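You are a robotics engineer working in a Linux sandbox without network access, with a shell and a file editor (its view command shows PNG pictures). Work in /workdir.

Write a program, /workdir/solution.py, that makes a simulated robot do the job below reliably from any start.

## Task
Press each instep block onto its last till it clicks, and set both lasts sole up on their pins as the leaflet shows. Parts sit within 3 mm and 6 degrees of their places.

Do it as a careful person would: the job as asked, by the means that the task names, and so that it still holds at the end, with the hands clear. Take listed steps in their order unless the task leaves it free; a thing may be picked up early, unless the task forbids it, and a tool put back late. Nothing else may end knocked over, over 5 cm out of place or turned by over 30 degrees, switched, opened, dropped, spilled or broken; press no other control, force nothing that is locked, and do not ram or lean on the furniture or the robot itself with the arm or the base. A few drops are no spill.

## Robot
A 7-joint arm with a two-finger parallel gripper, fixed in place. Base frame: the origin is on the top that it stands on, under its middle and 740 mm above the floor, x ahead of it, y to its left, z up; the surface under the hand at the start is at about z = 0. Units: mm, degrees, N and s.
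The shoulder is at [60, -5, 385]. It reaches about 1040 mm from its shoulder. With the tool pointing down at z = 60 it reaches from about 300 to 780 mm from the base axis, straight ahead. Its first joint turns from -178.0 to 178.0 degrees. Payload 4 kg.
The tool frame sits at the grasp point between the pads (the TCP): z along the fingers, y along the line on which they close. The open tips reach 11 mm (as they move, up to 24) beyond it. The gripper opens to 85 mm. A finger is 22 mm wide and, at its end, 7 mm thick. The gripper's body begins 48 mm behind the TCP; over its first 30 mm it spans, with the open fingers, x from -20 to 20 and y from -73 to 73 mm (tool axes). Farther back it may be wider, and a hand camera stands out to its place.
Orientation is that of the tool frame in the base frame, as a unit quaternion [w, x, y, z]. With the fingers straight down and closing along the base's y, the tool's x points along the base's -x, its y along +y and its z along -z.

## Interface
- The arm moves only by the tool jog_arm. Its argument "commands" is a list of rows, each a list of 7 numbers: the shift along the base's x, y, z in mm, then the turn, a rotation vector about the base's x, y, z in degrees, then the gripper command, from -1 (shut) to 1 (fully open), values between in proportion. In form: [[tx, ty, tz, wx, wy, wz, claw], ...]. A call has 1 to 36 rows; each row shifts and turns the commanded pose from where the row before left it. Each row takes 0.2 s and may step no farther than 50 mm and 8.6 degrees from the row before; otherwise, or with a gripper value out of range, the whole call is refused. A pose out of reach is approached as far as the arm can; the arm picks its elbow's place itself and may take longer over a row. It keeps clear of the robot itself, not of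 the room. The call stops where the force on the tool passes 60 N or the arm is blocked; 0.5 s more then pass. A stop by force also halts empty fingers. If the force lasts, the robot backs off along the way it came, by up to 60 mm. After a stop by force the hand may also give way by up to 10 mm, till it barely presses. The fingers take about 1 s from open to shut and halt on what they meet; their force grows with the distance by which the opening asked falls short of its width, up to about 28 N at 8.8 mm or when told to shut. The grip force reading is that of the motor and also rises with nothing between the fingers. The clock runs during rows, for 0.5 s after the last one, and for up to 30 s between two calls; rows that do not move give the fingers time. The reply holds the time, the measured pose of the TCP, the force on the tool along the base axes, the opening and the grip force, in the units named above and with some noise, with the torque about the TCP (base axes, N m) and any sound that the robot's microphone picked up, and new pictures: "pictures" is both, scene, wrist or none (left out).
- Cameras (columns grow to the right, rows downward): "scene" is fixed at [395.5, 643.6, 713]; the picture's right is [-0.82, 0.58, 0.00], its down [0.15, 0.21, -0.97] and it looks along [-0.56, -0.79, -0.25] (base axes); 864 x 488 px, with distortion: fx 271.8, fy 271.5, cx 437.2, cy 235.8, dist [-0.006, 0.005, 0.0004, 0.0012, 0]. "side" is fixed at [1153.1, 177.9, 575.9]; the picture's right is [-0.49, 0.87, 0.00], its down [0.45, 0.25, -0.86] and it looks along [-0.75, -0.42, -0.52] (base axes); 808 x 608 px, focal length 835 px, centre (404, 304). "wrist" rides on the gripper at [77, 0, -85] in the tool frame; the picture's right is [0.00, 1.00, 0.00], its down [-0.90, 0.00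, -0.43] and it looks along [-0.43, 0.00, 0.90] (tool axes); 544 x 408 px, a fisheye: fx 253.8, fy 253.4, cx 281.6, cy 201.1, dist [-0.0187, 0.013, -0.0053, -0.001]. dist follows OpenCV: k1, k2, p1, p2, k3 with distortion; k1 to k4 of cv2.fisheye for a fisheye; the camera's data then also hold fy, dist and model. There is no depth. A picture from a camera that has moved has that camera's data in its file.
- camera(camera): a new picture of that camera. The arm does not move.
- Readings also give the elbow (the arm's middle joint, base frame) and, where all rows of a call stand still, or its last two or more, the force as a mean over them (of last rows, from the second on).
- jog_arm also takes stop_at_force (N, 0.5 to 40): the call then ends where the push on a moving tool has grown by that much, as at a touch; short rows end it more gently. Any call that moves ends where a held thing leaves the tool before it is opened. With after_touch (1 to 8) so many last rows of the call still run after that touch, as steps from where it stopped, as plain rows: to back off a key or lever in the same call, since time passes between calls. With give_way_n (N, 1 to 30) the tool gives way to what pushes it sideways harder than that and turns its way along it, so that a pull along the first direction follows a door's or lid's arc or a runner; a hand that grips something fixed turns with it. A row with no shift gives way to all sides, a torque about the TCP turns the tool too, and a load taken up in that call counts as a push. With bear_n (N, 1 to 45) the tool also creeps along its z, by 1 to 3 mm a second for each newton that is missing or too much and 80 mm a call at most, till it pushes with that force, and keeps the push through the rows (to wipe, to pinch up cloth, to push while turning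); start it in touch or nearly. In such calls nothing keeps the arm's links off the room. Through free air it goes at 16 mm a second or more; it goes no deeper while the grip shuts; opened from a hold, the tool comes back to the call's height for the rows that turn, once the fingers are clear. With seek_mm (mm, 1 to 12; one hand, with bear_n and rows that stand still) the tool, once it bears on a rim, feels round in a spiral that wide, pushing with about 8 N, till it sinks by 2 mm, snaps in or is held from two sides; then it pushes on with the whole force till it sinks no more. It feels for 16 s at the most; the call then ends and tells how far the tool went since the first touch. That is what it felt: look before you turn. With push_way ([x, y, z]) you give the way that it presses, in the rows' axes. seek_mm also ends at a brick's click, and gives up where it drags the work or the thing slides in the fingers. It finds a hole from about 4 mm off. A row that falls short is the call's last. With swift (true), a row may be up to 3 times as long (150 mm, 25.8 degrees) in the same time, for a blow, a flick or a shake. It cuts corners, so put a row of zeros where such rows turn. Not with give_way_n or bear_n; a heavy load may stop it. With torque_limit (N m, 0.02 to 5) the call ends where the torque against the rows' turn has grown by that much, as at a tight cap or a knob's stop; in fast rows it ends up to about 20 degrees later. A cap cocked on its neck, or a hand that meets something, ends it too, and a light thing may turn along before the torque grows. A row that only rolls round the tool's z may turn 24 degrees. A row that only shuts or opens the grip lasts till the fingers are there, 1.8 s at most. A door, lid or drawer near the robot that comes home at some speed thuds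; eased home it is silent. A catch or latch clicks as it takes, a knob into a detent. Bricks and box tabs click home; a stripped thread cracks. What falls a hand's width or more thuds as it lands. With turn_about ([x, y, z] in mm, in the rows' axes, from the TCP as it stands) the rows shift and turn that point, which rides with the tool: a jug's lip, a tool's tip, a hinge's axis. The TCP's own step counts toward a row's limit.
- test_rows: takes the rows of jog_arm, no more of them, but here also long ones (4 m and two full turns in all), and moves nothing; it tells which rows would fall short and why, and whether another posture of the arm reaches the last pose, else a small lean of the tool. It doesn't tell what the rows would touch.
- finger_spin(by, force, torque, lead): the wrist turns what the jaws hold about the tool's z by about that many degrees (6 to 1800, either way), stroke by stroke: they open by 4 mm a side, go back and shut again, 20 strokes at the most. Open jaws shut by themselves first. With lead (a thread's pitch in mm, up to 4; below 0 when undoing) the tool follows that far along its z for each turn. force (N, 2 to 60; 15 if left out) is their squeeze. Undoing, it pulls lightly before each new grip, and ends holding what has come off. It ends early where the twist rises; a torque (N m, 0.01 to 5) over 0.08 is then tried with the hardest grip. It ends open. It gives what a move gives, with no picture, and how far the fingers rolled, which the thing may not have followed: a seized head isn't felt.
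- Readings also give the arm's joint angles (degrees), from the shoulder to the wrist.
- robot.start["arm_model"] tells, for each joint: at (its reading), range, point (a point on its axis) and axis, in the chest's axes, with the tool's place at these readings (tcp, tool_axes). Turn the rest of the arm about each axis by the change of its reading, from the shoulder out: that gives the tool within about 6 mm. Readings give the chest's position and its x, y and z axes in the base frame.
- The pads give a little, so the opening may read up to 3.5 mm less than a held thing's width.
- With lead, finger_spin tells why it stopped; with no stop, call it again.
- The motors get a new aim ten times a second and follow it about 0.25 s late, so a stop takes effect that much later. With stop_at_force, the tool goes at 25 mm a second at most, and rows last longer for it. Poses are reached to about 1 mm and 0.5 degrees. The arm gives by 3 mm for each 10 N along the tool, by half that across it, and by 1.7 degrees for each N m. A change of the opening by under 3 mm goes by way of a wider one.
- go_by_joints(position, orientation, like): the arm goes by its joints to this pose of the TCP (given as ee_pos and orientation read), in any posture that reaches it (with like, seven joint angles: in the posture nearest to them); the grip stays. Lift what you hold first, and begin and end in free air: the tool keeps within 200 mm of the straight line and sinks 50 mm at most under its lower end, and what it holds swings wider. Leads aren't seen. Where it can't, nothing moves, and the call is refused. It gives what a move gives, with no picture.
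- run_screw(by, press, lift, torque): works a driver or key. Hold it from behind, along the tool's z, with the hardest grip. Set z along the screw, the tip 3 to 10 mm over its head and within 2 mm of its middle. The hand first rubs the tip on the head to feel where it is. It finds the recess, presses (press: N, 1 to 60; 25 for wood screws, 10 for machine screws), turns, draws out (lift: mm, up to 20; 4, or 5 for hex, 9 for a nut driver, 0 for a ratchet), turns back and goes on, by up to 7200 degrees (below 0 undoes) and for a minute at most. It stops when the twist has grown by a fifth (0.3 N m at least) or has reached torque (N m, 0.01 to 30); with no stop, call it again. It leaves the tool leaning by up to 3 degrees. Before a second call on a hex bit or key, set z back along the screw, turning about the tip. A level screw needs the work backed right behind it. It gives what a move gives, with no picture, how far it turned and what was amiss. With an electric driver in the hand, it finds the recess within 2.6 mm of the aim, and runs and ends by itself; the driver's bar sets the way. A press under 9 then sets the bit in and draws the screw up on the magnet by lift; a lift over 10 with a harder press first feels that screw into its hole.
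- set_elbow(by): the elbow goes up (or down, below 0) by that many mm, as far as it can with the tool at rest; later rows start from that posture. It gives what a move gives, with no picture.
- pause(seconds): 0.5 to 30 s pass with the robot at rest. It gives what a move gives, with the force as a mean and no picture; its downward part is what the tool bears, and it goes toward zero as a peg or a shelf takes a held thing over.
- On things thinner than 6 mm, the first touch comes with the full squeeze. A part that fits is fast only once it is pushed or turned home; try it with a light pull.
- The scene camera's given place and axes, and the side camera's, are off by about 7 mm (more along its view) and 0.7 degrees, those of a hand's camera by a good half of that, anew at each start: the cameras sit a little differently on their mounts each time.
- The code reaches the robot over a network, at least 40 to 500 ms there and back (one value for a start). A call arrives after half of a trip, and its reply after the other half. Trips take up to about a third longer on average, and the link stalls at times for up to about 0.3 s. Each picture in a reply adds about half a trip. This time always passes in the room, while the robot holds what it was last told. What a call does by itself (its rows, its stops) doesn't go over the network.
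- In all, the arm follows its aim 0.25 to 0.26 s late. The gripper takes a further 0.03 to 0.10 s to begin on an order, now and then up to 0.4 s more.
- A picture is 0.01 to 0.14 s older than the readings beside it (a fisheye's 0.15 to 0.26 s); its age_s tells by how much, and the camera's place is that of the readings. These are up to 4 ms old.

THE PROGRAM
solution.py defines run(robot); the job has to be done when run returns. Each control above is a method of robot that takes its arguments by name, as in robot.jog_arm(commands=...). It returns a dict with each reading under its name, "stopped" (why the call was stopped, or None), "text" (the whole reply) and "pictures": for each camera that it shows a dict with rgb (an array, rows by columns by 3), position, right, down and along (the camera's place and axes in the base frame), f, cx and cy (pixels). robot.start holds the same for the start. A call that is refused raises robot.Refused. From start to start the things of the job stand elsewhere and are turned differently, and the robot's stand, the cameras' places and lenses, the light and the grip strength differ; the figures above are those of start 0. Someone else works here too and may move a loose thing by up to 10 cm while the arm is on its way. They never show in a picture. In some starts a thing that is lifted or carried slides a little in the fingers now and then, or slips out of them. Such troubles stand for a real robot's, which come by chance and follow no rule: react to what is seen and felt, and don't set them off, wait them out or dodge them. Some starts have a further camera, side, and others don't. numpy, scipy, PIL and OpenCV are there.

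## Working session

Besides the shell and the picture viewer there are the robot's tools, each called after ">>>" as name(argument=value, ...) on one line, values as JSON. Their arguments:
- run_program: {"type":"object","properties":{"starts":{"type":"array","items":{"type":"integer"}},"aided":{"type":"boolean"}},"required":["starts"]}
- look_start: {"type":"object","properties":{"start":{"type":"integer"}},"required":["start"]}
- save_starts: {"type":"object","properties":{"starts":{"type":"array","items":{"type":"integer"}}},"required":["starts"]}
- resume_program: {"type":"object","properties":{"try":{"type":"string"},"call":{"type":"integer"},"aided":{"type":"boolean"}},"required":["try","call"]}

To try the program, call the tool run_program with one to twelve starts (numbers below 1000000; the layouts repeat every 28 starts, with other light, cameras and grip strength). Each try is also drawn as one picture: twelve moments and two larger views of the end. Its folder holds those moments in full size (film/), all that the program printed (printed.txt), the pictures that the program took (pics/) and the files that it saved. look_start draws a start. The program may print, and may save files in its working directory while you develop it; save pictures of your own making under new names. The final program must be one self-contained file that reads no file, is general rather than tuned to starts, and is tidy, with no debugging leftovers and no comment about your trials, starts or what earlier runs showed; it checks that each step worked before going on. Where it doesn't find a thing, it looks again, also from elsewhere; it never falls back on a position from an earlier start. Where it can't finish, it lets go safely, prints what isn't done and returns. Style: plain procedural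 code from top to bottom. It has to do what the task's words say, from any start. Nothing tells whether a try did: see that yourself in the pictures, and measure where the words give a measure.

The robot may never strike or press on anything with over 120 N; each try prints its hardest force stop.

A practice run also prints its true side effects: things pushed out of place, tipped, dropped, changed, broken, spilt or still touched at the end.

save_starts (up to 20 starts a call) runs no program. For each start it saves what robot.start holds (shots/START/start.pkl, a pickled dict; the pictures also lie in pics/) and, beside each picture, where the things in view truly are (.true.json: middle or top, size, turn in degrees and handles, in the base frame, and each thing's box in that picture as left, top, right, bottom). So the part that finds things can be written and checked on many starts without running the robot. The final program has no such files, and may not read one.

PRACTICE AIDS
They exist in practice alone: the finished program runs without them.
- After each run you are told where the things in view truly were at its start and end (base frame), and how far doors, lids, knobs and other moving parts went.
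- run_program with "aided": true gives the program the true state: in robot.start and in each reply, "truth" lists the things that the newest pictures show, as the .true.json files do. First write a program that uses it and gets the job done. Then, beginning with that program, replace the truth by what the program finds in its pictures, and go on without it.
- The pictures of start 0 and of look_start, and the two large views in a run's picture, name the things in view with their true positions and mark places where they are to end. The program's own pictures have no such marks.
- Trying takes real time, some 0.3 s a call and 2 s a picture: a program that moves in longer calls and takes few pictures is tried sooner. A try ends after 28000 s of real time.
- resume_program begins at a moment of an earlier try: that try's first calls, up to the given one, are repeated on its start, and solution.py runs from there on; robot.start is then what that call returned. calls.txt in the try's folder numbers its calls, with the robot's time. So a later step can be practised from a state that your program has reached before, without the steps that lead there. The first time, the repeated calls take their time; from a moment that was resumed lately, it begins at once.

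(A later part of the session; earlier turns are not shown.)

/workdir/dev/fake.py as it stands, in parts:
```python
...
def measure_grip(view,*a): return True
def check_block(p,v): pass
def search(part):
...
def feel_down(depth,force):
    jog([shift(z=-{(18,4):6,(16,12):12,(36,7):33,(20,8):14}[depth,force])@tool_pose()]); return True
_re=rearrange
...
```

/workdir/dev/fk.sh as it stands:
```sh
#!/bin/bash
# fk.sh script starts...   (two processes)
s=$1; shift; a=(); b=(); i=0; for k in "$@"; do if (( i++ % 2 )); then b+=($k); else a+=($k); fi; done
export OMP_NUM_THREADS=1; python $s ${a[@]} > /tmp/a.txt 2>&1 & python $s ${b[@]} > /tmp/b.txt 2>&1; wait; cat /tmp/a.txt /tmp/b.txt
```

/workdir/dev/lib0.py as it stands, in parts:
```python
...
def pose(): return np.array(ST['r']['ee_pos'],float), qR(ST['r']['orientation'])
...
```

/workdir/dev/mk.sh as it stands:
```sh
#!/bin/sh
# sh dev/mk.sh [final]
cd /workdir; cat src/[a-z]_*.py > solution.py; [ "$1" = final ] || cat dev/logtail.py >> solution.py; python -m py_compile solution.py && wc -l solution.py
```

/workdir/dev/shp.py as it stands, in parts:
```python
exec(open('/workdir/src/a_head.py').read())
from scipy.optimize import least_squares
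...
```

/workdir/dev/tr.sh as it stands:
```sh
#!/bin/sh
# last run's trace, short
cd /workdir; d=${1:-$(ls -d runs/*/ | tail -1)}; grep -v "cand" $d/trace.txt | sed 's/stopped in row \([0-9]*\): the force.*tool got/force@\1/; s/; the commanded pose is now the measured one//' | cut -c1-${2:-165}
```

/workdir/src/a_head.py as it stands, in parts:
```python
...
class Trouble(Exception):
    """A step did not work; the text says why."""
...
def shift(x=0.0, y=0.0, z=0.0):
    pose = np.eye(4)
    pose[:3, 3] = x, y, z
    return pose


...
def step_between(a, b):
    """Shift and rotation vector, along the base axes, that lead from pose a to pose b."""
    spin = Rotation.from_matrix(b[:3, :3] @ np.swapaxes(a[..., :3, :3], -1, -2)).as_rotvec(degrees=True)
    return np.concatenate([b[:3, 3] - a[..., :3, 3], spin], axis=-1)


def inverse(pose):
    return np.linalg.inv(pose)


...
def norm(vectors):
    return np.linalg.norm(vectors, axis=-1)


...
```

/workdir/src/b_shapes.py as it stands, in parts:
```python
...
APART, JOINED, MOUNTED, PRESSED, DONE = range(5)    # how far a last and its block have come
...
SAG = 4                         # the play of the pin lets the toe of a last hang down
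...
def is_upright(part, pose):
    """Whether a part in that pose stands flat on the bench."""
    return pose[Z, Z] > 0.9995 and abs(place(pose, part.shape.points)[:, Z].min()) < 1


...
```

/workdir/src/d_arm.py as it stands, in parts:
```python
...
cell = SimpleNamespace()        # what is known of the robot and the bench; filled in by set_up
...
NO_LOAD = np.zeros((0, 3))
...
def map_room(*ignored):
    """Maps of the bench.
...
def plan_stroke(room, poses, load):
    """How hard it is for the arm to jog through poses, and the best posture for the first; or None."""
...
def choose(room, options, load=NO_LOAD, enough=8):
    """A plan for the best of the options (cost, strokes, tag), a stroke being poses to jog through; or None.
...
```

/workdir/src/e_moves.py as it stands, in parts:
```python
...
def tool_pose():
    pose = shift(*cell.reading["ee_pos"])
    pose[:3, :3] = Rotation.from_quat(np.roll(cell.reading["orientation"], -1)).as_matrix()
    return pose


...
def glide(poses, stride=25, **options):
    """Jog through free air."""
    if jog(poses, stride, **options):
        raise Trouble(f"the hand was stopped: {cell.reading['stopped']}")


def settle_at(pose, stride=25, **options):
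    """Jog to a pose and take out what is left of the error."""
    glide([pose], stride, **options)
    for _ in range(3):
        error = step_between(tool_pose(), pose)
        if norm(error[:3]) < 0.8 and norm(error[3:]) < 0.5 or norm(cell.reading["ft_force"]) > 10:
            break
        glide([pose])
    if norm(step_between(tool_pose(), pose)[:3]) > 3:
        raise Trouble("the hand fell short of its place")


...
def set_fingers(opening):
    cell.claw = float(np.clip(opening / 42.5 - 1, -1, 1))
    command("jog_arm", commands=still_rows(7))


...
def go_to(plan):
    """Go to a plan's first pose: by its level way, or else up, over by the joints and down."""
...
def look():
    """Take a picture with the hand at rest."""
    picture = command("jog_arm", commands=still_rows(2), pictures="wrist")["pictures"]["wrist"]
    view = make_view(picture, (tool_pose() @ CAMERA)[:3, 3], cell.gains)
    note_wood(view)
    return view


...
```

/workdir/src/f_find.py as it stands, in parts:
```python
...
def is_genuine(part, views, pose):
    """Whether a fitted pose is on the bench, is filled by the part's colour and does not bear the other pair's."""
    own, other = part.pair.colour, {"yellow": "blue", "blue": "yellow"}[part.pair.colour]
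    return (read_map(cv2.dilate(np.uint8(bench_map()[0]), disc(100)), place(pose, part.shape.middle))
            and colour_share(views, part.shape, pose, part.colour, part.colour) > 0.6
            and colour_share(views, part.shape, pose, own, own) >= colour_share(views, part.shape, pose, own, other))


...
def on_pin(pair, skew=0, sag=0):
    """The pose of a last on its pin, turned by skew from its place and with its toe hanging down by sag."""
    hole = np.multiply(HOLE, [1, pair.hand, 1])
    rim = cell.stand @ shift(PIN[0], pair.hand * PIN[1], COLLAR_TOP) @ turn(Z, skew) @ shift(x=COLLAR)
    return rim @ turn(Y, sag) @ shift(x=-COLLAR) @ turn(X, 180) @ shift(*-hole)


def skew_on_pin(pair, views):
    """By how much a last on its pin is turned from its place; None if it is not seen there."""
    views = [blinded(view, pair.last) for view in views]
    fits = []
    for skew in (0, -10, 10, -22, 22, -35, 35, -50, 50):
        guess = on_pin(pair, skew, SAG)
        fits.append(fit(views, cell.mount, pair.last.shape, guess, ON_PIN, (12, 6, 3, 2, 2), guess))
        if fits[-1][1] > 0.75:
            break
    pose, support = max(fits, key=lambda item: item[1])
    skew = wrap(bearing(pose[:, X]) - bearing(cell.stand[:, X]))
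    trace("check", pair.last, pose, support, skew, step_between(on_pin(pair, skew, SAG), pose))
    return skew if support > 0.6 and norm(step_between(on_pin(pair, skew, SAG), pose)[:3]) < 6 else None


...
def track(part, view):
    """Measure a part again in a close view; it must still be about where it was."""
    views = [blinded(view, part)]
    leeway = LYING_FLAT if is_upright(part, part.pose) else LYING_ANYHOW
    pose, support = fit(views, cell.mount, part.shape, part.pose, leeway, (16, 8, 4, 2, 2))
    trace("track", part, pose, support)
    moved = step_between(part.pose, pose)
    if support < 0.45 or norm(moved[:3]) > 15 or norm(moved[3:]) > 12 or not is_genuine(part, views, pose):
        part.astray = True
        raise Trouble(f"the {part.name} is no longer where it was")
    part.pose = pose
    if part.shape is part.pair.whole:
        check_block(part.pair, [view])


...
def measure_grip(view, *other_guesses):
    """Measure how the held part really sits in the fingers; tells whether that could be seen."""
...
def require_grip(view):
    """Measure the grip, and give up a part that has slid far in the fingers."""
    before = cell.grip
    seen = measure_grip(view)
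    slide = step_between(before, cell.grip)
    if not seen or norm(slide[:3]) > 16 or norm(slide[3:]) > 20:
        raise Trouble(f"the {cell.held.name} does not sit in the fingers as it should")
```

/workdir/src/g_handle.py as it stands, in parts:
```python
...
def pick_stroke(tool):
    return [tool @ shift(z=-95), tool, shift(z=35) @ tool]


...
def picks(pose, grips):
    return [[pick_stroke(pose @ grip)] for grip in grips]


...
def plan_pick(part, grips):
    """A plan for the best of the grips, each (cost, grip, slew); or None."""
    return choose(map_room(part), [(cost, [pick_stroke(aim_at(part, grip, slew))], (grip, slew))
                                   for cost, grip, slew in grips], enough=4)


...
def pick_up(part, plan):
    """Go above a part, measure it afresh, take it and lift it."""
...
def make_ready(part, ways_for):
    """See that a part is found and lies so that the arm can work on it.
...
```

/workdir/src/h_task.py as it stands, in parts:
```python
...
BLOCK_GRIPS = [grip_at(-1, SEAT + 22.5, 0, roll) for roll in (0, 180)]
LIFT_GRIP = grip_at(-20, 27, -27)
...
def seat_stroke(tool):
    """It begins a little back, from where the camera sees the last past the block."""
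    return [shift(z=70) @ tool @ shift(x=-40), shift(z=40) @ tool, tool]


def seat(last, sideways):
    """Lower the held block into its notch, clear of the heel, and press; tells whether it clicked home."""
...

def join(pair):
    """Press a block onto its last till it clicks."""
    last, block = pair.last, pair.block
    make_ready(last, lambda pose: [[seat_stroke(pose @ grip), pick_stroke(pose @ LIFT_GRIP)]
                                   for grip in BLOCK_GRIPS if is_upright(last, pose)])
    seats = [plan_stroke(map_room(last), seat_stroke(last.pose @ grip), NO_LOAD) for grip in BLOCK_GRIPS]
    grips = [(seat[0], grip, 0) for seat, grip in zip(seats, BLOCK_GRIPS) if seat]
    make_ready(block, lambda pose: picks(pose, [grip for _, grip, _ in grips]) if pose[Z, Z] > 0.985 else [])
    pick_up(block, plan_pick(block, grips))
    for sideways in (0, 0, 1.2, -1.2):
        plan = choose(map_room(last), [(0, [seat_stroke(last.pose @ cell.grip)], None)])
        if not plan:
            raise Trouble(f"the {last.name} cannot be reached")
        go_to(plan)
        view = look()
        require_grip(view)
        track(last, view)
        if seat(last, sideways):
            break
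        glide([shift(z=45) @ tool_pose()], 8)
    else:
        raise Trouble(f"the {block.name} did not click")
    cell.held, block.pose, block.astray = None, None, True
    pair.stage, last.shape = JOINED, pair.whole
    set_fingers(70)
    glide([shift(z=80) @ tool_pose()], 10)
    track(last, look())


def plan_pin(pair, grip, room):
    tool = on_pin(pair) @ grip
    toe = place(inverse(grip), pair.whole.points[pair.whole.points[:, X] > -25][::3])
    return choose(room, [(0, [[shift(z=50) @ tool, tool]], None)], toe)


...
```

```bash
cd /workdir; python - <<'E'
def sub(p,old,new):
    s=open(p).read(); assert s.count(old)==1,(p,old,s.count(old)); open(p,'w').write(s.replace(old,new))
s=open('src/h_task.py').read(); i=s.index('def join'); j=s.index('def plan_pin')
open('src/h_task.py','w').write(s[:i]+'''def press_on(last, block):
    """Bring the held block over its last and press it on, trying a little to either side if it does not click."""
    for sideways in (0, 0, 1.2, -1.2):
        plan = choose(map_room(last), [(0, [seat_stroke(last.pose @ cell.grip)], None)])
        if not plan:
            raise Trouble(f"the {last.name} cannot be reached")
        go_to(plan)
        view = look()
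        require_grip(view)
        track(last, view)
        if seat(last, sideways):
            return
        glide([shift(z=45) @ tool_pose()], 8)
    raise Trouble(f"the {block.name} did not click")


def join(pair):
    """Press a block onto its last till it clicks."""
    last, block = pair.last, pair.block
    make_ready(last, lambda pose: [[seat_stroke(pose @ grip), pick_stroke(pose @ LIFT_GRIP)]
                                   for grip in BLOCK_GRIPS if is_upright(last, pose)])
    seats = [plan_stroke(map_room(last), seat_stroke(last.pose @ grip), NO_LOAD) for grip in BLOCK_GRIPS]
    grips = [(plan[0], grip, 0) for plan, grip in zip(seats, BLOCK_GRIPS) if plan]
    make_ready(block, lambda pose: picks(pose, [grip for _, grip, _ in grips]) if pose[Z, Z] > 0.985 else [])
    if not is_near(last.pose, block.pose, 4, 3):
        pick_up(block, plan_pick(block, grips))
        press_on(last, block)
    cell.held, block.pose, block.astray = None, None, True
    pair.stage, last.shape = JOINED, pair.whole
    set_fingers(70)
    glide([shift(z=80) @ tool_pose()], 10)
    track(last, look())


'''+s[j:])
sub('src/a_head.py','''def inverse(pose):''','''def is_near(a, b, distance, degrees):
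    step = step_between(a, b)
    return norm(step[:3]) < distance and norm(step[3:]) < degrees


def inverse(pose):''')
sub('src/f_find.py','''    moved = step_between(part.pose, pose)
    if support < 0.45 or norm(moved[:3]) > 15 or norm(moved[3:]) > 12 or not is_genuine(part, views, pose):''','''    if support < 0.45 or not is_near(part.pose, pose, 15, 12) or not is_genuine(part, views, pose):''')
sub('src/f_find.py','''    seen = measure_grip(view)
    slide = step_between(before, cell.grip)
    if not seen or norm(slide[:3]) > 16 or norm(slide[3:]) > 20:''','''    if not (measure_grip(view) and is_near(before, cell.grip, 16, 20)):''')
sub('src/f_find.py','''support > 0.6 and norm(step_between(on_pin(pair, skew, SAG), pose)[:3]) < 6 else''','''support > 0.6 and is_near(on_pin(pair, skew, SAG), pose, 6, 10) else''')
sub('src/e_moves.py','''        error = step_between(tool_pose(), pose)
        if norm(error[:3]) < 0.8 and norm(error[3:]) < 0.5 or norm(cell.reading["ft_force"]) > 10:
            break
        glide([pose])
    if norm(step_between(tool_pose(), pose)[:3]) > 3:''','''        if is_near(tool_pose(), pose, 0.8, 0.5) or norm(cell.reading["ft_force"]) > 10:
            break
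        glide([pose])
    if not is_near(tool_pose(), pose, 3, 3):''')
E
sed -i 's/^def check_block(p,v): pass/def check_block(p,v): return True/; s/(18,4):6,/(18,4):6,/' dev/fake.py
time dev/fk.sh dev/t5.py $(seq 0 27) | sort -n
```

```text
 0 0.85 -89.94 leaf [1. 6.] -1 | [-0.6 -1. ] -0.6 | [6.2 1. ] 0.6 | [-0.5 -1.4] -0.6 | [5.6 0.4] 0.3 5.9s
 1 0.79 -44.97 leaf [9. 1.] 1 | [0.4 0.1] 0.0 | [5.3 0.5] 0.4 | [-0.8  1. ] 0.2 | [ 6.2 -1.7] -0.0 7.4s
 2 0.77 -44.99 leaf [7. 5.] -2 | [ 0.3 -0.2] 0.2 | [ 5.5 -0.2] 2.1 | [0.3 0.7] -0.6 | [ 6.8 -1.2] 0.0 4.9s
 3 0.84 -89.94 leaf [ 8. -0.] -0 | [0.3 0.3] 0.7 | [5.9 0.8] -0.1 | [-0.3  0.2] -0.6 | [ 5.  -1.4] -0.4 4.5s
 4 0.79 45.07 leaf [ 8. -0.] -0 | [0.3 1. ] 0.4 | [4.6 2. ] 0.5 | [-0.5 -0.1] -0.1 | [ 5.7 -0.5] 0.1 4.7s
 5 0.73 -44.92 leaf [ 8. -0.] -0 | [-0.2 -0.7] -0.4 | [5.9 0.8] 0.3 | [ 0.1 -0.5] -0.4 | [ 6.4 -1.1] -0.9 5.1s
 6 0.80 -89.97 leaf [ 7. -1.] 1 | [-0.7 -0.7] -0.0 | [6.1 0.6] 0.1 | [-0.6  0.3] 0.2 | [ 5.4 -1.1] 0.3 4.9s
 7 0.80 -89.96 leaf [5. 5.] -0 | [0.4 0.5] -0.1 | [5.9 2. ] 0.5 | [ 0.4 -0.3] -0.0 | [ 4.1 -1.6] 0.3 6.3s
 8 0.85 -89.95 leaf [4. 2.] -0 | [-0.   0.2] -0.0 | [5.5 1.3] 0.0 | [-0.6  0. ] 0.1 | [ 4.8 -0.8] -1.4 6.0s
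 9 0.84 -89.91 leaf [2. 0.] 1 | [-0.4 -0.2] 0.5 | [5.6 0.9] 0.1 | [-0.1 -0. ] -0.5 | [ 5.1 -1. ] -0.6 6.9s
10 0.77 -44.91 leaf [1. 3.] 1 | [-0.3 -0.4] 0.3 | [5.9 1.3] 0.1 | [-0.3 -0.2] -0.4 | [ 5.3 -1.2] -0.6 8.0s
11 0.84 0.09 leaf [3. 1.] 1 | [-0.6 -0.3] 0.2 | [5.3 0.9] -0.1 | [0.1 0.5] -0.2 | [ 5.5 -1.2] -0.3 6.9s
12 0.69 -44.93 leaf [5. 6.] 1 | [0.  0.3] 0.5 | [6.1 0.3] 1.1 | [-0.5  0.6] -0.2 | [ 5.7 -1.5] -1.9 5.6s
13 0.85 -44.88 leaf [ 9. -1.] -0 | [ 0.5 -0.5] 0.1 | [6.2 0. ] 0.5 | [-0.1  0.3] -0.2 | [ 6.8 -0.7] -0.1 5.1s
14 0.80 -44.88 leaf [ 6. -2.] 2 | [-0.3 -0.8] -0.4 | [5.9 0.7] 0.7 | [-0.9  0.5] -0.1 | [ 4.9 -0.9] -0.1 4.9s
15 0.82 0.02 leaf [ 5. -4.] 1 | [-0.4  0.4] 0.6 | [6.7 0.3] -0.1 | [-0.8  0.5] 0.3 | [ 6.6 -0.4] -0.3 4.7s
16 0.81 -44.99 leaf [ 8. -2.] 1 | [-0.4  0.5] 0.4 | [5.8 1.3] -0.3 | [ 0.2 -0.6] -0.1 | [ 5.1 -1. ] 0.6 5.3s
17 0.84 0.07 leaf [9. 2.] -0 | [0.1 0.7] -0.1 | [6.3 1.3] 0.6 | [-0.3 -0.3] 0.2 | [ 4.5 -1.7] -0.5 4.5s
18 0.83 -44.96 leaf [5. 3.] -1 | [-0.1 -0.2] -0.5 | [ 5.8 -0.1] 0.1 | [ 0.1 -0.1] -0.3 | [ 5.2 -0.9] -0.2 5.6s
19 0.89 -89.95 leaf [8. 0.] -0 | [-0.4 -0.7] 0.3 | [4.8 1.7] 0.4 | [0.7 0.3] -0.6 | [5.3 0.3] -0.6 5.0s
20 0.81 90.11 leaf [ 8. -0.] -0 | [ 0.3 -0.6] 0.0 | [5.7 1.1] -0.2 | [-0.4 -0.3] -0.3 | [ 5.3 -1.6] -0.7 5.9s
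21 0.86 -44.92 leaf [2. 3.] 1 | [-0.4  1.2] 0.1 | [5.7 0.7] -0.1 | [-0.1 -0.5] -0.2 | [ 5.1 -2. ] 0.6 5.9s
22 0.75 -44.91 leaf [ 6. -2.] -0 | [-0.7  0.2] -0.1 | [5.4 1.3] -0.1 | [-0.2  0.7] 0.2 | [ 5.  -1.2] 0.1 4.8s
23 0.78 0.06 leaf [ 2. -4.] -0 | [ 0.  -0.1] -0.3 | [5.2 1.9] 0.7 | [-0.5  0.6] -0.0 | [ 5.5 -0.8] -0.1 5.7s
24 0.81 -44.95 leaf [ 7. -1.] -0 | [-0.2 -0. ] 0.1 | [5.7 0.1] 0.6 | [0.4 0.3] -0.2 | [ 5.1 -1.3] -1.1 4.7s
25 0.64 -89.92 leaf [ 9. -1.] -1 | [-0.6 -0.3] 0.1 | [4.1 1. ] 0.1 | [-0.1  0.5] -0.6 | [ 4.2 -1. ] -0.8 5.2s
26 0.85 -89.96 leaf [ 2. -0.] -0 | [-0.3  0.2] 0.4 | [5.8 1.1] 0.8 | [-0.2  0.5] 0.2 | [ 5.3 -2.2] -0.4 5.5s
27 0.83 0.09 leaf [4. 6.] -1 | [ 0.2 -0.3] 0.2 | [5.1 0.9] -0.4 | [-0.   1.2] -0.3 | [ 5.6 -0.8] -0.7 5.7s
real	4m24.386s
user	8m28.969s
sys	0m2.128s
```

```bash
cd /workdir; dev/fk.sh dev/fake.py 1 2 3 4; sh dev/mk.sh
```

```text
1 move yellow br263 L11/58 L37/148 L34/129 L24/109 -153 L31/167 L42/181 -153 L35/209 calls 106 gj 19 top 0 carry 3452 off 0 margin 10  20s
3 move left r760 L21/60 move yellow br271 L23/58 L40/148 L28/129 L25/109 -153 L30/167 L28/109 -153 L34/167 calls 118 gj 22 top 0 carry 3630 off 0 margin 11  22s
2 move yellow br226 L9/58 L39/129 L36/129 L25/109 -153 L42/167 L25/109 -153 L34/167 calls 104 gj 19 top 0 carry 3284 off 0 margin 13  21s
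4 move left r326 L33/61 L39/134 L28/129 L20/109 -153 L36/167 L30/109 -153 L29/167 calls 102 gj 18 top 0 carry 3115 off 0 margin 17  21s
1621 solution.py
```

>>> run_program(starts=[7,8,9,10,11,12,13,14], aided=true)

```text
start 7: the program ran to its end; ended at 1031 s after 393 calls; force stops 0; side effects: none; picture: runs/030_start7/film.png
truly, at the start (base frame, mm): left last middle [624.0, 18.0, 34.0], turned 64.0 degrees; right last middle [333.0, -247.0, 34.0], turned 52.0 degrees; yellow instep block middle [104.0, -354.0, 16.0], turned -45.0 degrees; blue instep block middle [818.0, -247.0, 16.0], turned -139.0 degrees; last leaflet middle [461.0, -460.0, 133.0], turned -177.0 degrees
truly, at the end (base frame, mm): left last middle [515.0, -213.0, 87.0], turned 0.0 degrees; right last middle [396.0, -213.0, 87.0], turned 0.0 degrees; yellow instep block middle [514.0, -218.0, 68.0], turned 0.0 degrees; blue instep block middle [397.0, -218.0, 68.0], turned 0.0 degrees; last leaflet middle [461.0, -460.0, 133.0], turned -177.0 degrees; sealed talc tin middle [855.0, -495.0, 60.0], turned -168.0 degrees
join: the yellow block slipped out of the fingers
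join: the right last does not sit in the fingers as it should
let_go: the right last slipped out of the fingers
join: the yellow block slipped out of the fingers
join: the blue block slipped out of the fingers
join: the yellow block slipped out of the fingers
join: the yellow block slipped out of the fingers
join: the yellow block slipped out of the fingers
mount: the right last slipped out of the fingers
calls 393 pics 59 cpu 79 sim 1031.2

start 8: the program ran to its end; ended at 1378 s after 540 calls; force stops 0; side effects: none; picture: runs/030_start8/film.png
truly, at the start (base frame, mm): left last middle [694.0, -278.0, 34.0], turned 23.0 degrees; right last middle [96.0, -268.0, 34.0], turned 11.0 degrees; yellow instep block middle [419.0, -310.0, 16.0], turned -47.0 degrees; blue instep block middle [853.0, -134.0, 16.0], turned -10.0 degrees
truly, at the end (base frame, mm): left last middle [515.0, -263.0, 87.0], turned 0.0 degrees; right last middle [395.0, -263.0, 87.0], turned -1.0 degrees; yellow instep block middle [514.0, -268.0, 68.0], turned 0.0 degrees; blue instep block middle [396.0, -268.0, 68.0], turned 0.0 degrees; last leaflet middle [458.0, -523.0, 133.0], turned -180.0 degrees
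join: the yellow block slipped out of the fingers
join: the right last does not sit in the fingers as it should
let_go: the right last slipped out of the fingers
mount: the hand was stopped: stopped in row 26: the held thing left the tool; the commanded pose is now the measured one
let_go: the left last slipped out of the fingers
mount: the right last does not sit in the fingers as it should
mount: the left last slipped out of the fingers
mount: the left last does not sit in the fingers as it should
let_go: the hand was stopped: stopped in row 3: the force on the tool changed by as much as was asked; the commanded pose now lies on the row's line, as far along as the tool got
let_go: the left last did not touch the bench
mount: the left last does not sit in the fingers as it should
mount: the left last slipped out of the fingers
mount: the left last slipped out of the fingers
mount: the left last slipped out of the fingers
mount: the left last slipped out of the fingers
mount: the left last does not sit in the fingers as it should
calls 540 pics 88 cpu 154 sim 1378.4

start 9: the program ran to its end; ended at 651 s after 236 calls; force stops 0; side effects: none; picture: runs/030_start9/film.png
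truly, at the start (base frame, mm): left last middle [532.0, -213.0, 34.0], turned 7.0 degrees; right last middle [217.0, -368.0, 34.0], turned -113.0 degrees; yellow instep block middle [12.0, -298.0, 16.0], turned -76.0 degrees; blue instep block middle [644.0, -317.0, 16.0], turned -76.0 degrees; last leaflet middle [386.0, -571.0, 133.0], turned -179.0 degrees
truly, at the end (base frame, mm): left last middle [415.0, -313.0, 87.0], turned 0.0 degrees; right last middle [296.0, -313.0, 87.0], turned 0.0 degrees; yellow instep block middle [414.0, -318.0, 68.0], turned 0.0 degrees; blue instep block middle [297.0, -318.0, 68.0], turned 0.0 degrees; last leaflet middle [386.0, -571.0, 133.0], turned -179.0 degrees
mount: the left last slipped out of the fingers
mount: the right last does not sit in the fingers as it should
let_go: the right last slipped out of the fingers
calls 236 pics 37 cpu 70 sim 651.1

start 10: the program ran to its end; ended at 901 s after 374 calls; force stops 0; side effects: none; picture: runs/030_start10/film.png
truly, at the start (base frame, mm): left last middle [674.0, 227.0, 34.0], turned -11.0 degrees; right last middle [292.0, -110.0, 34.0], turned 125.0 degrees; yellow instep block middle [128.0, -243.0, 16.0], turned 145.0 degrees; blue instep block middle [546.0, 127.0, 16.0], turned -10.0 degrees; last leaflet middle [527.0, -189.0, 133.0], turned -137.0 degrees
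truly, at the end (base frame, mm): left last middle [444.0, 73.0, 87.0], turned 46.0 degrees; right last middle [360.0, -11.0, 87.0], turned 46.0 degrees; yellow instep block middle [447.0, 68.0, 68.0], turned 45.0 degrees; blue instep block middle [365.0, -14.0, 68.0], turned 46.0 degrees; last leaflet middle [527.0, -189.0, 133.0], turned -137.0 degrees; sealed talc tin middle [884.0, 113.0, 60.0], turned -123.0 degrees
join: the yellow block slipped out of the fingers
join: the right last is no longer where it was
mount: the left last slipped out of the fingers
mount: the left last does not sit in the fingers as it should
check: the right last sat 3 degrees askew and has been turned
calls 374 pics 52 cpu 72 sim 900.8

start 11: the program ran to its end; ended at 594 s after 232 calls; force stops 0; side effects: none; picture: runs/030_start11/film.png
truly, at the start (base frame, mm): left last middle [307.0, 505.0, 34.0], turned -148.0 degrees; right last middle [372.0, 248.0, 34.0], turned 18.0 degrees; yellow instep block middle [386.0, -65.0, 16.0], turned -143.0 degrees; blue instep block middle [271.0, 737.0, 16.0], turned 96.0 degrees; last leaflet middle [565.0, 376.0, 133.0], turned -95.0 degrees
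truly, at the end (base frame, mm): left last middle [313.0, 365.0, 87.0], turned 90.0 degrees; right last middle [313.0, 246.0, 87.0], turned 90.0 degrees; yellow instep block middle [318.0, 363.0, 68.0], turned 90.0 degrees; blue instep block middle [318.0, 247.0, 68.0], turned 90.0 degrees; last leaflet middle [565.0, 376.0, 133.0], turned -95.0 degrees
join: the blue block slipped out of the fingers
check: the left last sat 2 degrees askew and has been turned
calls 232 pics 35 cpu 46 sim 594.2

start 12: the program ran to its end; ended at 539 s after 187 calls; force stops 0; side effects: none; picture: runs/030_start12/film.png
truly, at the start (base frame, mm): left last middle [474.0, 240.0, 34.0], turned -152.0 degrees; right last middle [191.0, -230.0, 34.0], turned -172.0 degrees; yellow instep block middle [361.0, -107.0, 16.0], turned 76.0 degrees; blue instep block middle [733.0, 214.0, 16.0], turned 21.0 degrees; last leaflet middle [575.0, -179.0, 133.0], turned -140.0 degrees
truly, at the end (base frame, mm): left last middle [478.0, 36.0, 87.0], turned 45.0 degrees; right last middle [394.0, -48.0, 87.0], turned 44.0 degrees; yellow instep block middle [482.0, 32.0, 68.0], turned 45.0 degrees; blue instep block middle [399.0, -51.0, 68.0], turned 44.0 degrees; last leaflet middle [575.0, -179.0, 133.0], turned -140.0 degrees
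calls 187 pics 26 cpu 42 sim 538.6

start 13: the program ran to its end; ended at 706 s after 259 calls; force stops 0; side effects: none; picture: runs/030_start13/film.png
truly, at the start (base frame, mm): left last middle [539.0, 8.0, 34.0], turned -173.0 degrees; right last middle [375.0, -131.0, 34.0], turned 118.0 degrees; yellow instep block middle [182.0, -281.0, 16.0], turned -55.0 degrees; blue instep block middle [736.0, 343.0, 16.0], turned 143.0 degrees; last leaflet middle [664.0, -162.0, 133.0], turned -135.0 degrees
truly, at the end (base frame, mm): left last middle [515.0, 73.0, 87.0], turned 45.0 degrees; right last middle [430.0, -12.0, 87.0], turned 46.0 degrees; yellow instep block middle [518.0, 68.0, 68.0], turned 45.0 degrees; blue instep block middle [435.0, -15.0, 68.0], turned 46.0 degrees; last leaflet middle [667.0, -161.0, 133.0], turned -135.0 degrees
join: the fingers missed the yellow block
join: the blue block slipped out of the fingers
join: the yellow block slipped out of the fingers
mount: the right last slipped out of the fingers
calls 259 pics 40 cpu 55 sim 706.0

start 14: the program ran to its end; ended at 1609 s after 581 calls; force stops 0; side effects: none; picture: runs/030_start14/film.png
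truly, at the start (base frame, mm): left last middle [275.0, 663.0, 34.0], turned -92.0 degrees; right last middle [333.0, 370.0, 34.0], turned -34.0 degrees; yellow instep block middle [41.0, 310.0, 16.0], turned -82.0 degrees; blue instep block middle [549.0, 607.0, 16.0], turned -2.0 degrees; last leaflet middle [489.0, 252.0, 133.0], turned -133.0 degrees
truly, at the end (base frame, mm): left last middle [-40.0, 373.0, 34.0], turned -61.0 degrees; right last middle [470.0, 560.0, 34.0], turned -120.0 degrees; yellow instep block middle [-35.0, 377.0, 53.0], turned -61.0 degrees; blue instep block middle [475.0, 556.0, 54.0], turned -121.0 degrees
join: the left last cannot be moved to a better place
join: the blue block slipped out of the fingers
join: the yellow block slipped out of the fingers
join: the blue block slipped out of the fingers
join: the blue block slipped out of the fingers
join: the blue block slipped out of the fingers
join: the blue block slipped out of the fingers
mount: the yellow block popped off its last
let_go: the hand was stopped: stopped in row 4: the force on the tool changed by as much as was asked; the commanded pose now lies on the row's line, as far along as the tool got
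let_go: the hand was stopped: stopped in row 2: the force on the tool changed by as much as was asked; the commanded pose now lies on the row's line, as far along as the tool got
join: the left last cannot be moved to a better place
join: no free way for the arm
join: no free way for the arm
join: no free way for the arm
join: no free way for the arm
join: no free way for the arm
join: no free way for the arm
join: no free way for the arm
join: no free way for the arm
join: no free way for the arm
join: no free way for the arm
join: no free way for the arm
join: no free way for the arm
join: no free way for the arm
join: no free way for the arm
join: no free way for the arm
join: no free way for the arm
mount: the right last slipped out of the fingers
mount: the right last does not sit in the fingers as it should
let_go: the right last slipped out of the fingers
mount: the right last slipped out of the fingers
mount: the right last slipped out of the fingers
mount: the right last slipped out of the fingers
mount: the blue block popped off its last
let_go: the hand was stopped: stopped in row 2: the force on the tool changed by as much as was asked; the commanded pose now lies on the row's line, as far along as the tool got
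join: no free way for the arm
join: no free way for the arm
join: no free way for the arm
join: no free way for the arm
join: no free way for the arm
join: no free way for the arm
join: no free way for the arm
join: no free way for the arm
join: no free way for the arm
Not done: the yellow block is not on the left last.
Not done: the left last does not sit true on its pin.
Not done: the blue block is not on the right last.
Not done: the right last does not sit true on its pin.
calls 581 pics 118 cpu 267 sim 1609.1
```

```bash
cd /workdir; dev/tr.sh runs/030_start14 175 | grep -v "STEP let_go\| check .* 0.00 \|force@" | awk 'NR<260' | uniq -f1
```

```text
    0 STEP survey
   22 STEP join yellow
join: the left last cannot be moved to a better place
   23 STEP join blue
   26 track blue block 0.84 [549. 608.  16.] err [-0.1  0.6 -0.2] yaw -0.7 tilt 0.0/0
   29 gap 48.1
   30 level 8 58.7
   32 grip blue block 0.85 [469. 560.  51.] err [-0.   0.3 -0.2] yaw -0.3 tilt 0.2/0 [-0.28 -1.58  0.27  0.08  0.14  0.34] 1 True
   34 touch 0.83
   39 track blue block 0.95 [471. 560.  16.] err [-0.3 -0.1 -0.2] yaw -0.4 tilt 0.0/0
   42 gap 47.5
   43 BY JOINTS
   45 -- go_by_joints the held thing left the tool [] 0.0
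join: the blue block slipped out of the fingers
   46 STEP join yellow
   54 block yellow 0 3169 0.0
   57 track left last 0.96 [275. 663.  35.] err [-0.3  0.1  0.3] yaw 0.3 tilt 0.0/0
   62 gap 57.9
   63 level 26 72.39
   65 grip left last 0.82 [470. 561.  69.] err [ 0.2  0.8 -0.2] yaw -0.5 tilt 0.8/0 [ 0.45  1.34  0.51 -0.84  0.49  0.41] 1 True
   69 touch 0.29
   79 track yellow block 0.95 [ 42. 311.  16.] err [ 0.6  0.6 -0.2] yaw -0.6 tilt 0.0/0
   83 gap 47.6
   84 level 28 129.3
   85 -- jog_arm stopped in row 25: the held thing left the tool [] 0.2
join: the yellow block slipped out of the fingers
   87 STEP join blue
   96 track blue block 0.90 [491. 502.  16.] err [ 0.2 -0.7 -0.2] yaw -0.1 tilt 0.0/0
  100 gap 49.8
  102 grip blue block 0.28 [496. 500.  45.] err [-10.6  -4.9  19.8] yaw 6.7 tilt 20.4/20 [ -2.41   7.32   0.73 -20.42   0.54  -6.11] 8 False
  102 level 27 135.41
  103 -- jog_arm stopped in row 4: the held thing left the tool [] 0.0
join: the blue block slipped out of the fingers
  105 STEP join yellow
  116 track yellow block 0.95 [126. 583.  16.] err [ 0.  -0.1 -0.2] yaw 0.4 tilt 0.0/0
  121 gap 48.4
  122 level 20 129.3
  124 grip yellow block 0.76 [432. 537. 124.] err [-0.1  0.3  0.3] yaw 0.1 tilt 0.1/0 [ 0.35  0.91 -0.76  0.23  0.03 -0.1 ] 1 True
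  124 track left last 0.94 [469. 560.  35.] err [-0.5 -0.2  0.3] yaw -0.6 tilt 0.0/0
  128 -- jog_arm None ['heard: snap'] 46.1
  128 seat True 3.76 [-1.9, -2.6, 10.6]
  131 track left last 0.85 [471. 562.  35.] err [-0.7 -0.2  0.3] yaw 0.0 tilt 0.0/0
  131 block yellow 1 3169 0.99
  131 STEP join blue
  140 track blue block 1.00 [510. 509.  16.] err [ 0.5 -0.4 -0.2] yaw -0.1 tilt 0.0/0
  143 gap 57.6
  144 level 28 121.81
  147 grip blue block 0.91 [ 20. 425.  50.] err [ 0.5  0.2 -0.1] yaw 1.1 tilt 0.7/0 [-0.51 -0.05  0.33  0.33  0.48 -0.27] 1 True
  149 touch 0.18
  156 track blue block 1.00 [ 19. 425.  16.] err [-0.4 -0.2 -0.2] yaw 0.4 tilt 0.0/0
  162 gap 48.5
  163 -- jog_arm stopped in row 6: the held thing left the tool [] 0.1
join: the blue block slipped out of the fingers
  165 STEP join blue
  175 track blue block 1.00 [ 15. 426.  16.] err [-0.7 -0.5 -0.2] yaw -0.3 tilt 0.0/0
  178 gap 48.7
  179 level 20 129.31
  180 -- jog_arm stopped in row 8: the held thing left the tool [] 0.0
join: the blue block slipped out of the fingers
  182 STEP join blue
  193 track blue block 0.98 [ 73. 380.  16.] err [ 0.5 -0.8 -0.2] yaw 0.4 tilt 0.0/0
  198 gap 48.2
  199 level 16 129.31
  200 -- jog_arm stopped in row 10: the held thing left the tool [] 0.0
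join: the blue block slipped out of the fingers
  201 STEP join blue
  214 track blue block 1.00 [121. 343.  16.] err [-0.4 -1.  -0.2] yaw -0.0 tilt 0.0/0
  218 gap 47.9
  219 level 14 129.31
  221 grip blue block 0.78 [315. 342. 121.] err [ 0.4 -1.2  0.5] yaw 0.2 tilt 2.8/2 [ 0.66 -0.71  2.3  -0.19  2.85 -0.22] 1 True
  221 track right last 0.98 [334. 370.  35.] err [ 0.9 -0.7  0.3] yaw 0.1 tilt 0.0/0
  225 -- jog_arm None ['heard: snap'] 46.0
  225 seat True 0.49 [-0.2, -1.5, 9.2]
  228 track right last 0.84 [334. 370.  35.] err [-0.  -0.4  0.3] yaw -0.3 tilt 0.0/0
  228 block blue 1 4901 0.97
  228 STEP mount yellow
  232 track left last 0.87 [471. 561.  35.] err [-0.8 -0.5  0.3] yaw 0.2 tilt 0.0/0
  232 block yellow 1 4985 0.98
  237 gap 57.1
  238 BY JOINTS
  240 -- go_by_joints None ['heard: pop'] 41.4
mount: the yellow block popped off its last
  241 grip yellow block 0.41 [152. 542.  59.] err [-2.9 -1.4  6.9] yaw -7.7 tilt 13.4/0 [ -4.7   -1.19  37.96  -3.67 -41.62   0.88] 7 False
  241 level 20 123.24
  242 -- jog_arm None ['heard: snap'] 38.8
  243 grip yellow block 0.85 [ 19. 435.  55.] err [ 5.3 -0.3  3.1] yaw -0.6 tilt 10.6/0 [  2.39   1.01  41.18   0.28 -10.66  -2.24] 7 True
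  245 grip yellow block 0.71 [ 19. 430.  55.] err [ 8.7 -0.4  2.2] yaw 0.3 tilt 15.4/0 [ -7.44  -0.03  -2.2   -0.04 -12.28   0.79] 1 True
  245 level 10 76.3
  247 grip yellow block 0.63 [-20. 384.  52.] err [14.5  7.1 -0.8] yaw 1.7 tilt 20.9/0 [-14.11   1.58  -1.34  -0.97 -19.97  -0.66] 7 True
  248 STEP set_down_here
  252 STEP join yellow
  260 block yellow 0 1707 0.97
join: the left last cannot be moved to a better place
  261 STEP join yellow
join: no free way for the arm
  267 STEP join yellow
join: no free way for the arm
  270 STEP join yellow
join: no free way for the arm
  273 STEP join yellow
join: no free way for the arm
  276 STEP join yellow
join: no free way for the arm
  279 STEP join yellow
join: no free way for the arm
  282 STEP join yellow
join: no free way for the arm
  285 STEP join yellow
join: no free way for the arm
  288 STEP join yellow
join: no free way for the arm
  291 STEP join yellow
join: no free way for the arm
  294 STEP join yellow
join: no free way for the arm
  297 STEP join yellow
join: no free way for the arm
  300 STEP join yellow
join: no free way for the arm
  303 STEP join yellow
join: no free way for the arm
  306 STEP join yellow
join: no free way for the arm
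  309 STEP join yellow
join: no free way for the arm
  312 STEP mount blue
  316 track right last 0.95 [334. 371.  35.] err [0.4 0.4 0.3] yaw -0.2 tilt 0.0/0
  316 block blue 1 4967 0.97
  319 gap 56.9
  320 BY JOINTS
  326 grip right last 0.60 [158. 561. 132.] err [-0.5  0.5  0.9] yaw 133.6 tilt 91.3/91 [-2.76 -1.06  3.51 -0.49  1.3  -1.15] 7 True
  328 touch 2.46
  332 gap 58.4
  333 level 37 167.73
  334 -- jog_arm stopped in row 12: the held thing left the tool [] 0.0
mount: the right last slipped out of the fingers
  336 STEP mount blue
  342 block blue 1 0 0.0
  347 track right last 0.94 [ -5. 581.  24.] err [0.1 0.3 1.3] yaw -179.9 tilt 156.0/156
  347 block blue 1 0 0.0
  351 gap 58.4
  352 level 27 167.73
  354 grip right last 0.13 [246. 386.  99.] err [-16.2  16.7  16.4] yaw -176.5 tilt 168.0/115 [ 21.67   1.87 -40.14   1.04 -12.09   2.27] 7 False
mount: the right last does not sit in the fingers as it should
  355 grip right last 0.14 [246. 386. 100.] err [-16.3  16.3  17.4] yaw -176.2 tilt 167.6/114 [ 21.78   1.35 -39.17   0.93 -12.57   2.62] 7 False
  355 level 21 167.65
  356 -- jog_arm stopped in row 24: the held thing left the tool [] 0.0
let_go: the right last slipped out of the fingers
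  358 STEP mount blue
  363 check right last 0.08 [237. 362.  86.] err [-320.8 -168.3   59.5] yaw -135.3 tilt 177.3/104 2.71 [-19.84 -16.84  -0.18  -0.08  -2.18  -0.08]
  363 block blue 1 1713 0.96
  363 turn right last (0, -0.97, 0.23) (0, 0.52, -0.85) 0
  363 turn right last (0, -0.97, 0.23) (0, -0.52, -0.85) 222
  367 track right last 0.96 [558. 530.  27.] err [0.7 0.1 0. ] yaw -169.2 tilt 102.4/104
  367 block blue 1 1936 0.97
  370 gap 68.6
  371 level 34 178.38
  374 grip right last 0.66 [469. 556.  84.] err [-0.4 -2.   1.5] yaw 1.9 tilt 27.6/33 [ 4.18  1.22 -0.99  4.03 -0.19 -3.16] 1 True
  377 touch 3.25
  385 block blue 1 765 0.85
  385 turn right last (0, -0.97, 0.23) (0, 0.52, -0.85) 0
  385 turn right last (0, -0.97, 0.23) (0, -0.52, -0.85) 222
  389 track right last 0.86 [502. 540.  27.] err [ 0.3 -0.  -0.1] yaw -168.8 tilt 101.7/104
  389 block blue 1 2036 0.94
  392 gap 69.1
  393 level 16 88.36
  395 grip right last 0.80 [469. 560.  81.] err [-0.1  0.3 -0.3] yaw -0.3 tilt 32.3/33 [ 0.06  0.04 -0.61 -0.9   0.   -0.82] 1 True
  397 touch 0.04
  406 block blue 1 3864 0.94
  410 track right last 0.85 [455. 564.  35.] err [ 0.5 -0.6  0.3] yaw -0.4 tilt 0.0/0
  410 block blue 1 6197 0.97
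  413 gap 57.5
  414 level 18 60.56
  416 grip right last 0.63 [469. 560.  70.] err [0.4 0.5 0.5] yaw 0.2 tilt 0.4/0 [ 0.03 -0.77  0.55  0.35  0.42 -0.36] 1 True
  418 touch 0.08
  428 track right last 0.88 [470. 561.  35.] err [-0.2  0.7  0.3] yaw 0.1 tilt 0.0/0
  428 block blue 1 5009 0.97
  433 gap 57.0
  434 level 49 134.01
  435 -- jog_arm stopped in row 10: the held thing left the tool [] 0.0
mount: the right last slipped out of the fingers
  436 STEP mount blue
  441 block blue 1 3775 0.96
  445 track right last 0.89 [439. 571.  35.] err [-0.4  1.   0.3] yaw -0.0 tilt 0.0/0
  445 block blue 1 4987 0.97
  448 gap 57.3
  449 level 46 134.12
  451 -- jog_arm stopped in row 7: the held thing left the tool [] 0.1
mount: the right last slipped out of the fingers
  453 STEP mount blue
  460 block blue 1 2711 0.94
  464 track right last 0.92 [193. 562.  35.] err [1.1 0.3 0.3] yaw -0.3 tilt 0.0/0
  464 block blue 1 4978 0.97
  469 gap 57.3
  470 BY JOINTS
  471 -- go_by_joints the held thing left the tool [] 0.0
mount: the right last slipped out of the fingers
  473 STEP mount blue
  479 block blue 1 2851 0.95
  484 track right last 0.93 [183. 609.  35.] err [0.9 0.4 0.3] yaw 0.3 tilt 0.0/0
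  484 block blue 1 4977 0.98
  488 gap 57.3
  489 -- jog_arm None ['heard: pop'] 48.3
mount: the blue block popped off its last
  490 grip blue block 0.78 [202. 614.  50.] err [10.4  2.6 -2.7] yaw 1.4 tilt 10.8/0 [-15.8   -0.01  29.84  -1.52 -10.63  -0.48] 7 True
  490 level 15 131.5
  492 grip blue block 0.71 [ 24. 525.  49.] err [ 9.5 15.6 -4.8] yaw 0.9 tilt 17.8/0 [-11.92  -0.82  -8.03  -0.52 -18.09   1.72] 1 True
  494 grip blue block 0.74 [ 27. 531.  46.] err [10.2 19.  -7.7] yaw 2.6 tilt 19.1/1 [-6.    0.91  0.11 -0.42 -5.37 -1.77] 1 True
  494 level 10 91.38
  496 grip blue block 0.68 [ 44. 526.  31.] err [ 38.7  16.7 -24.4] yaw 5.2 tilt 3.4/3 [-24.68   8.44  36.95   3.67  -1.94  -4.17] 7 False
  501 STEP join blue
  530 block blue 0 432 0.84
  534 track right last 0.76 [  1. 504.  35.] err [0.6 0.7 0.3] yaw -0.1 tilt 0.0/0
  540 gap 53.9
  541 level 27 107.07
  543 grip right last 0.76 [472. 561.  63.] err [ 0.5 -0.5  0.6] yaw 0.1 tilt 1.6/2 [-1.95 -1.16  6.15  0.11 -1.7  -1.28] 1 True
  545 touch 0.57
join: no free way for the arm
  557 STEP join blue
join: no free way for the arm
  560 STEP join blue
join: no free way for the arm
  563 STEP join blue
join: no free way for the arm
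  566 STEP join blue
join: no free way for the arm
  569 STEP join blue
join: no free way for the arm
  572 STEP join blue
join: no free way for the arm
  575 STEP join blue
join: no free way for the arm
  578 STEP join blue
join: no free way for the arm
Not done: the yellow block is not on the left last.
Not done: the left last does not sit true on its pin.
Not done: the blue block is not on the right last.
Not done: the right last does not sit true on its pin.
calls 581 pics 118 cpu 267 sim 1609.1
```

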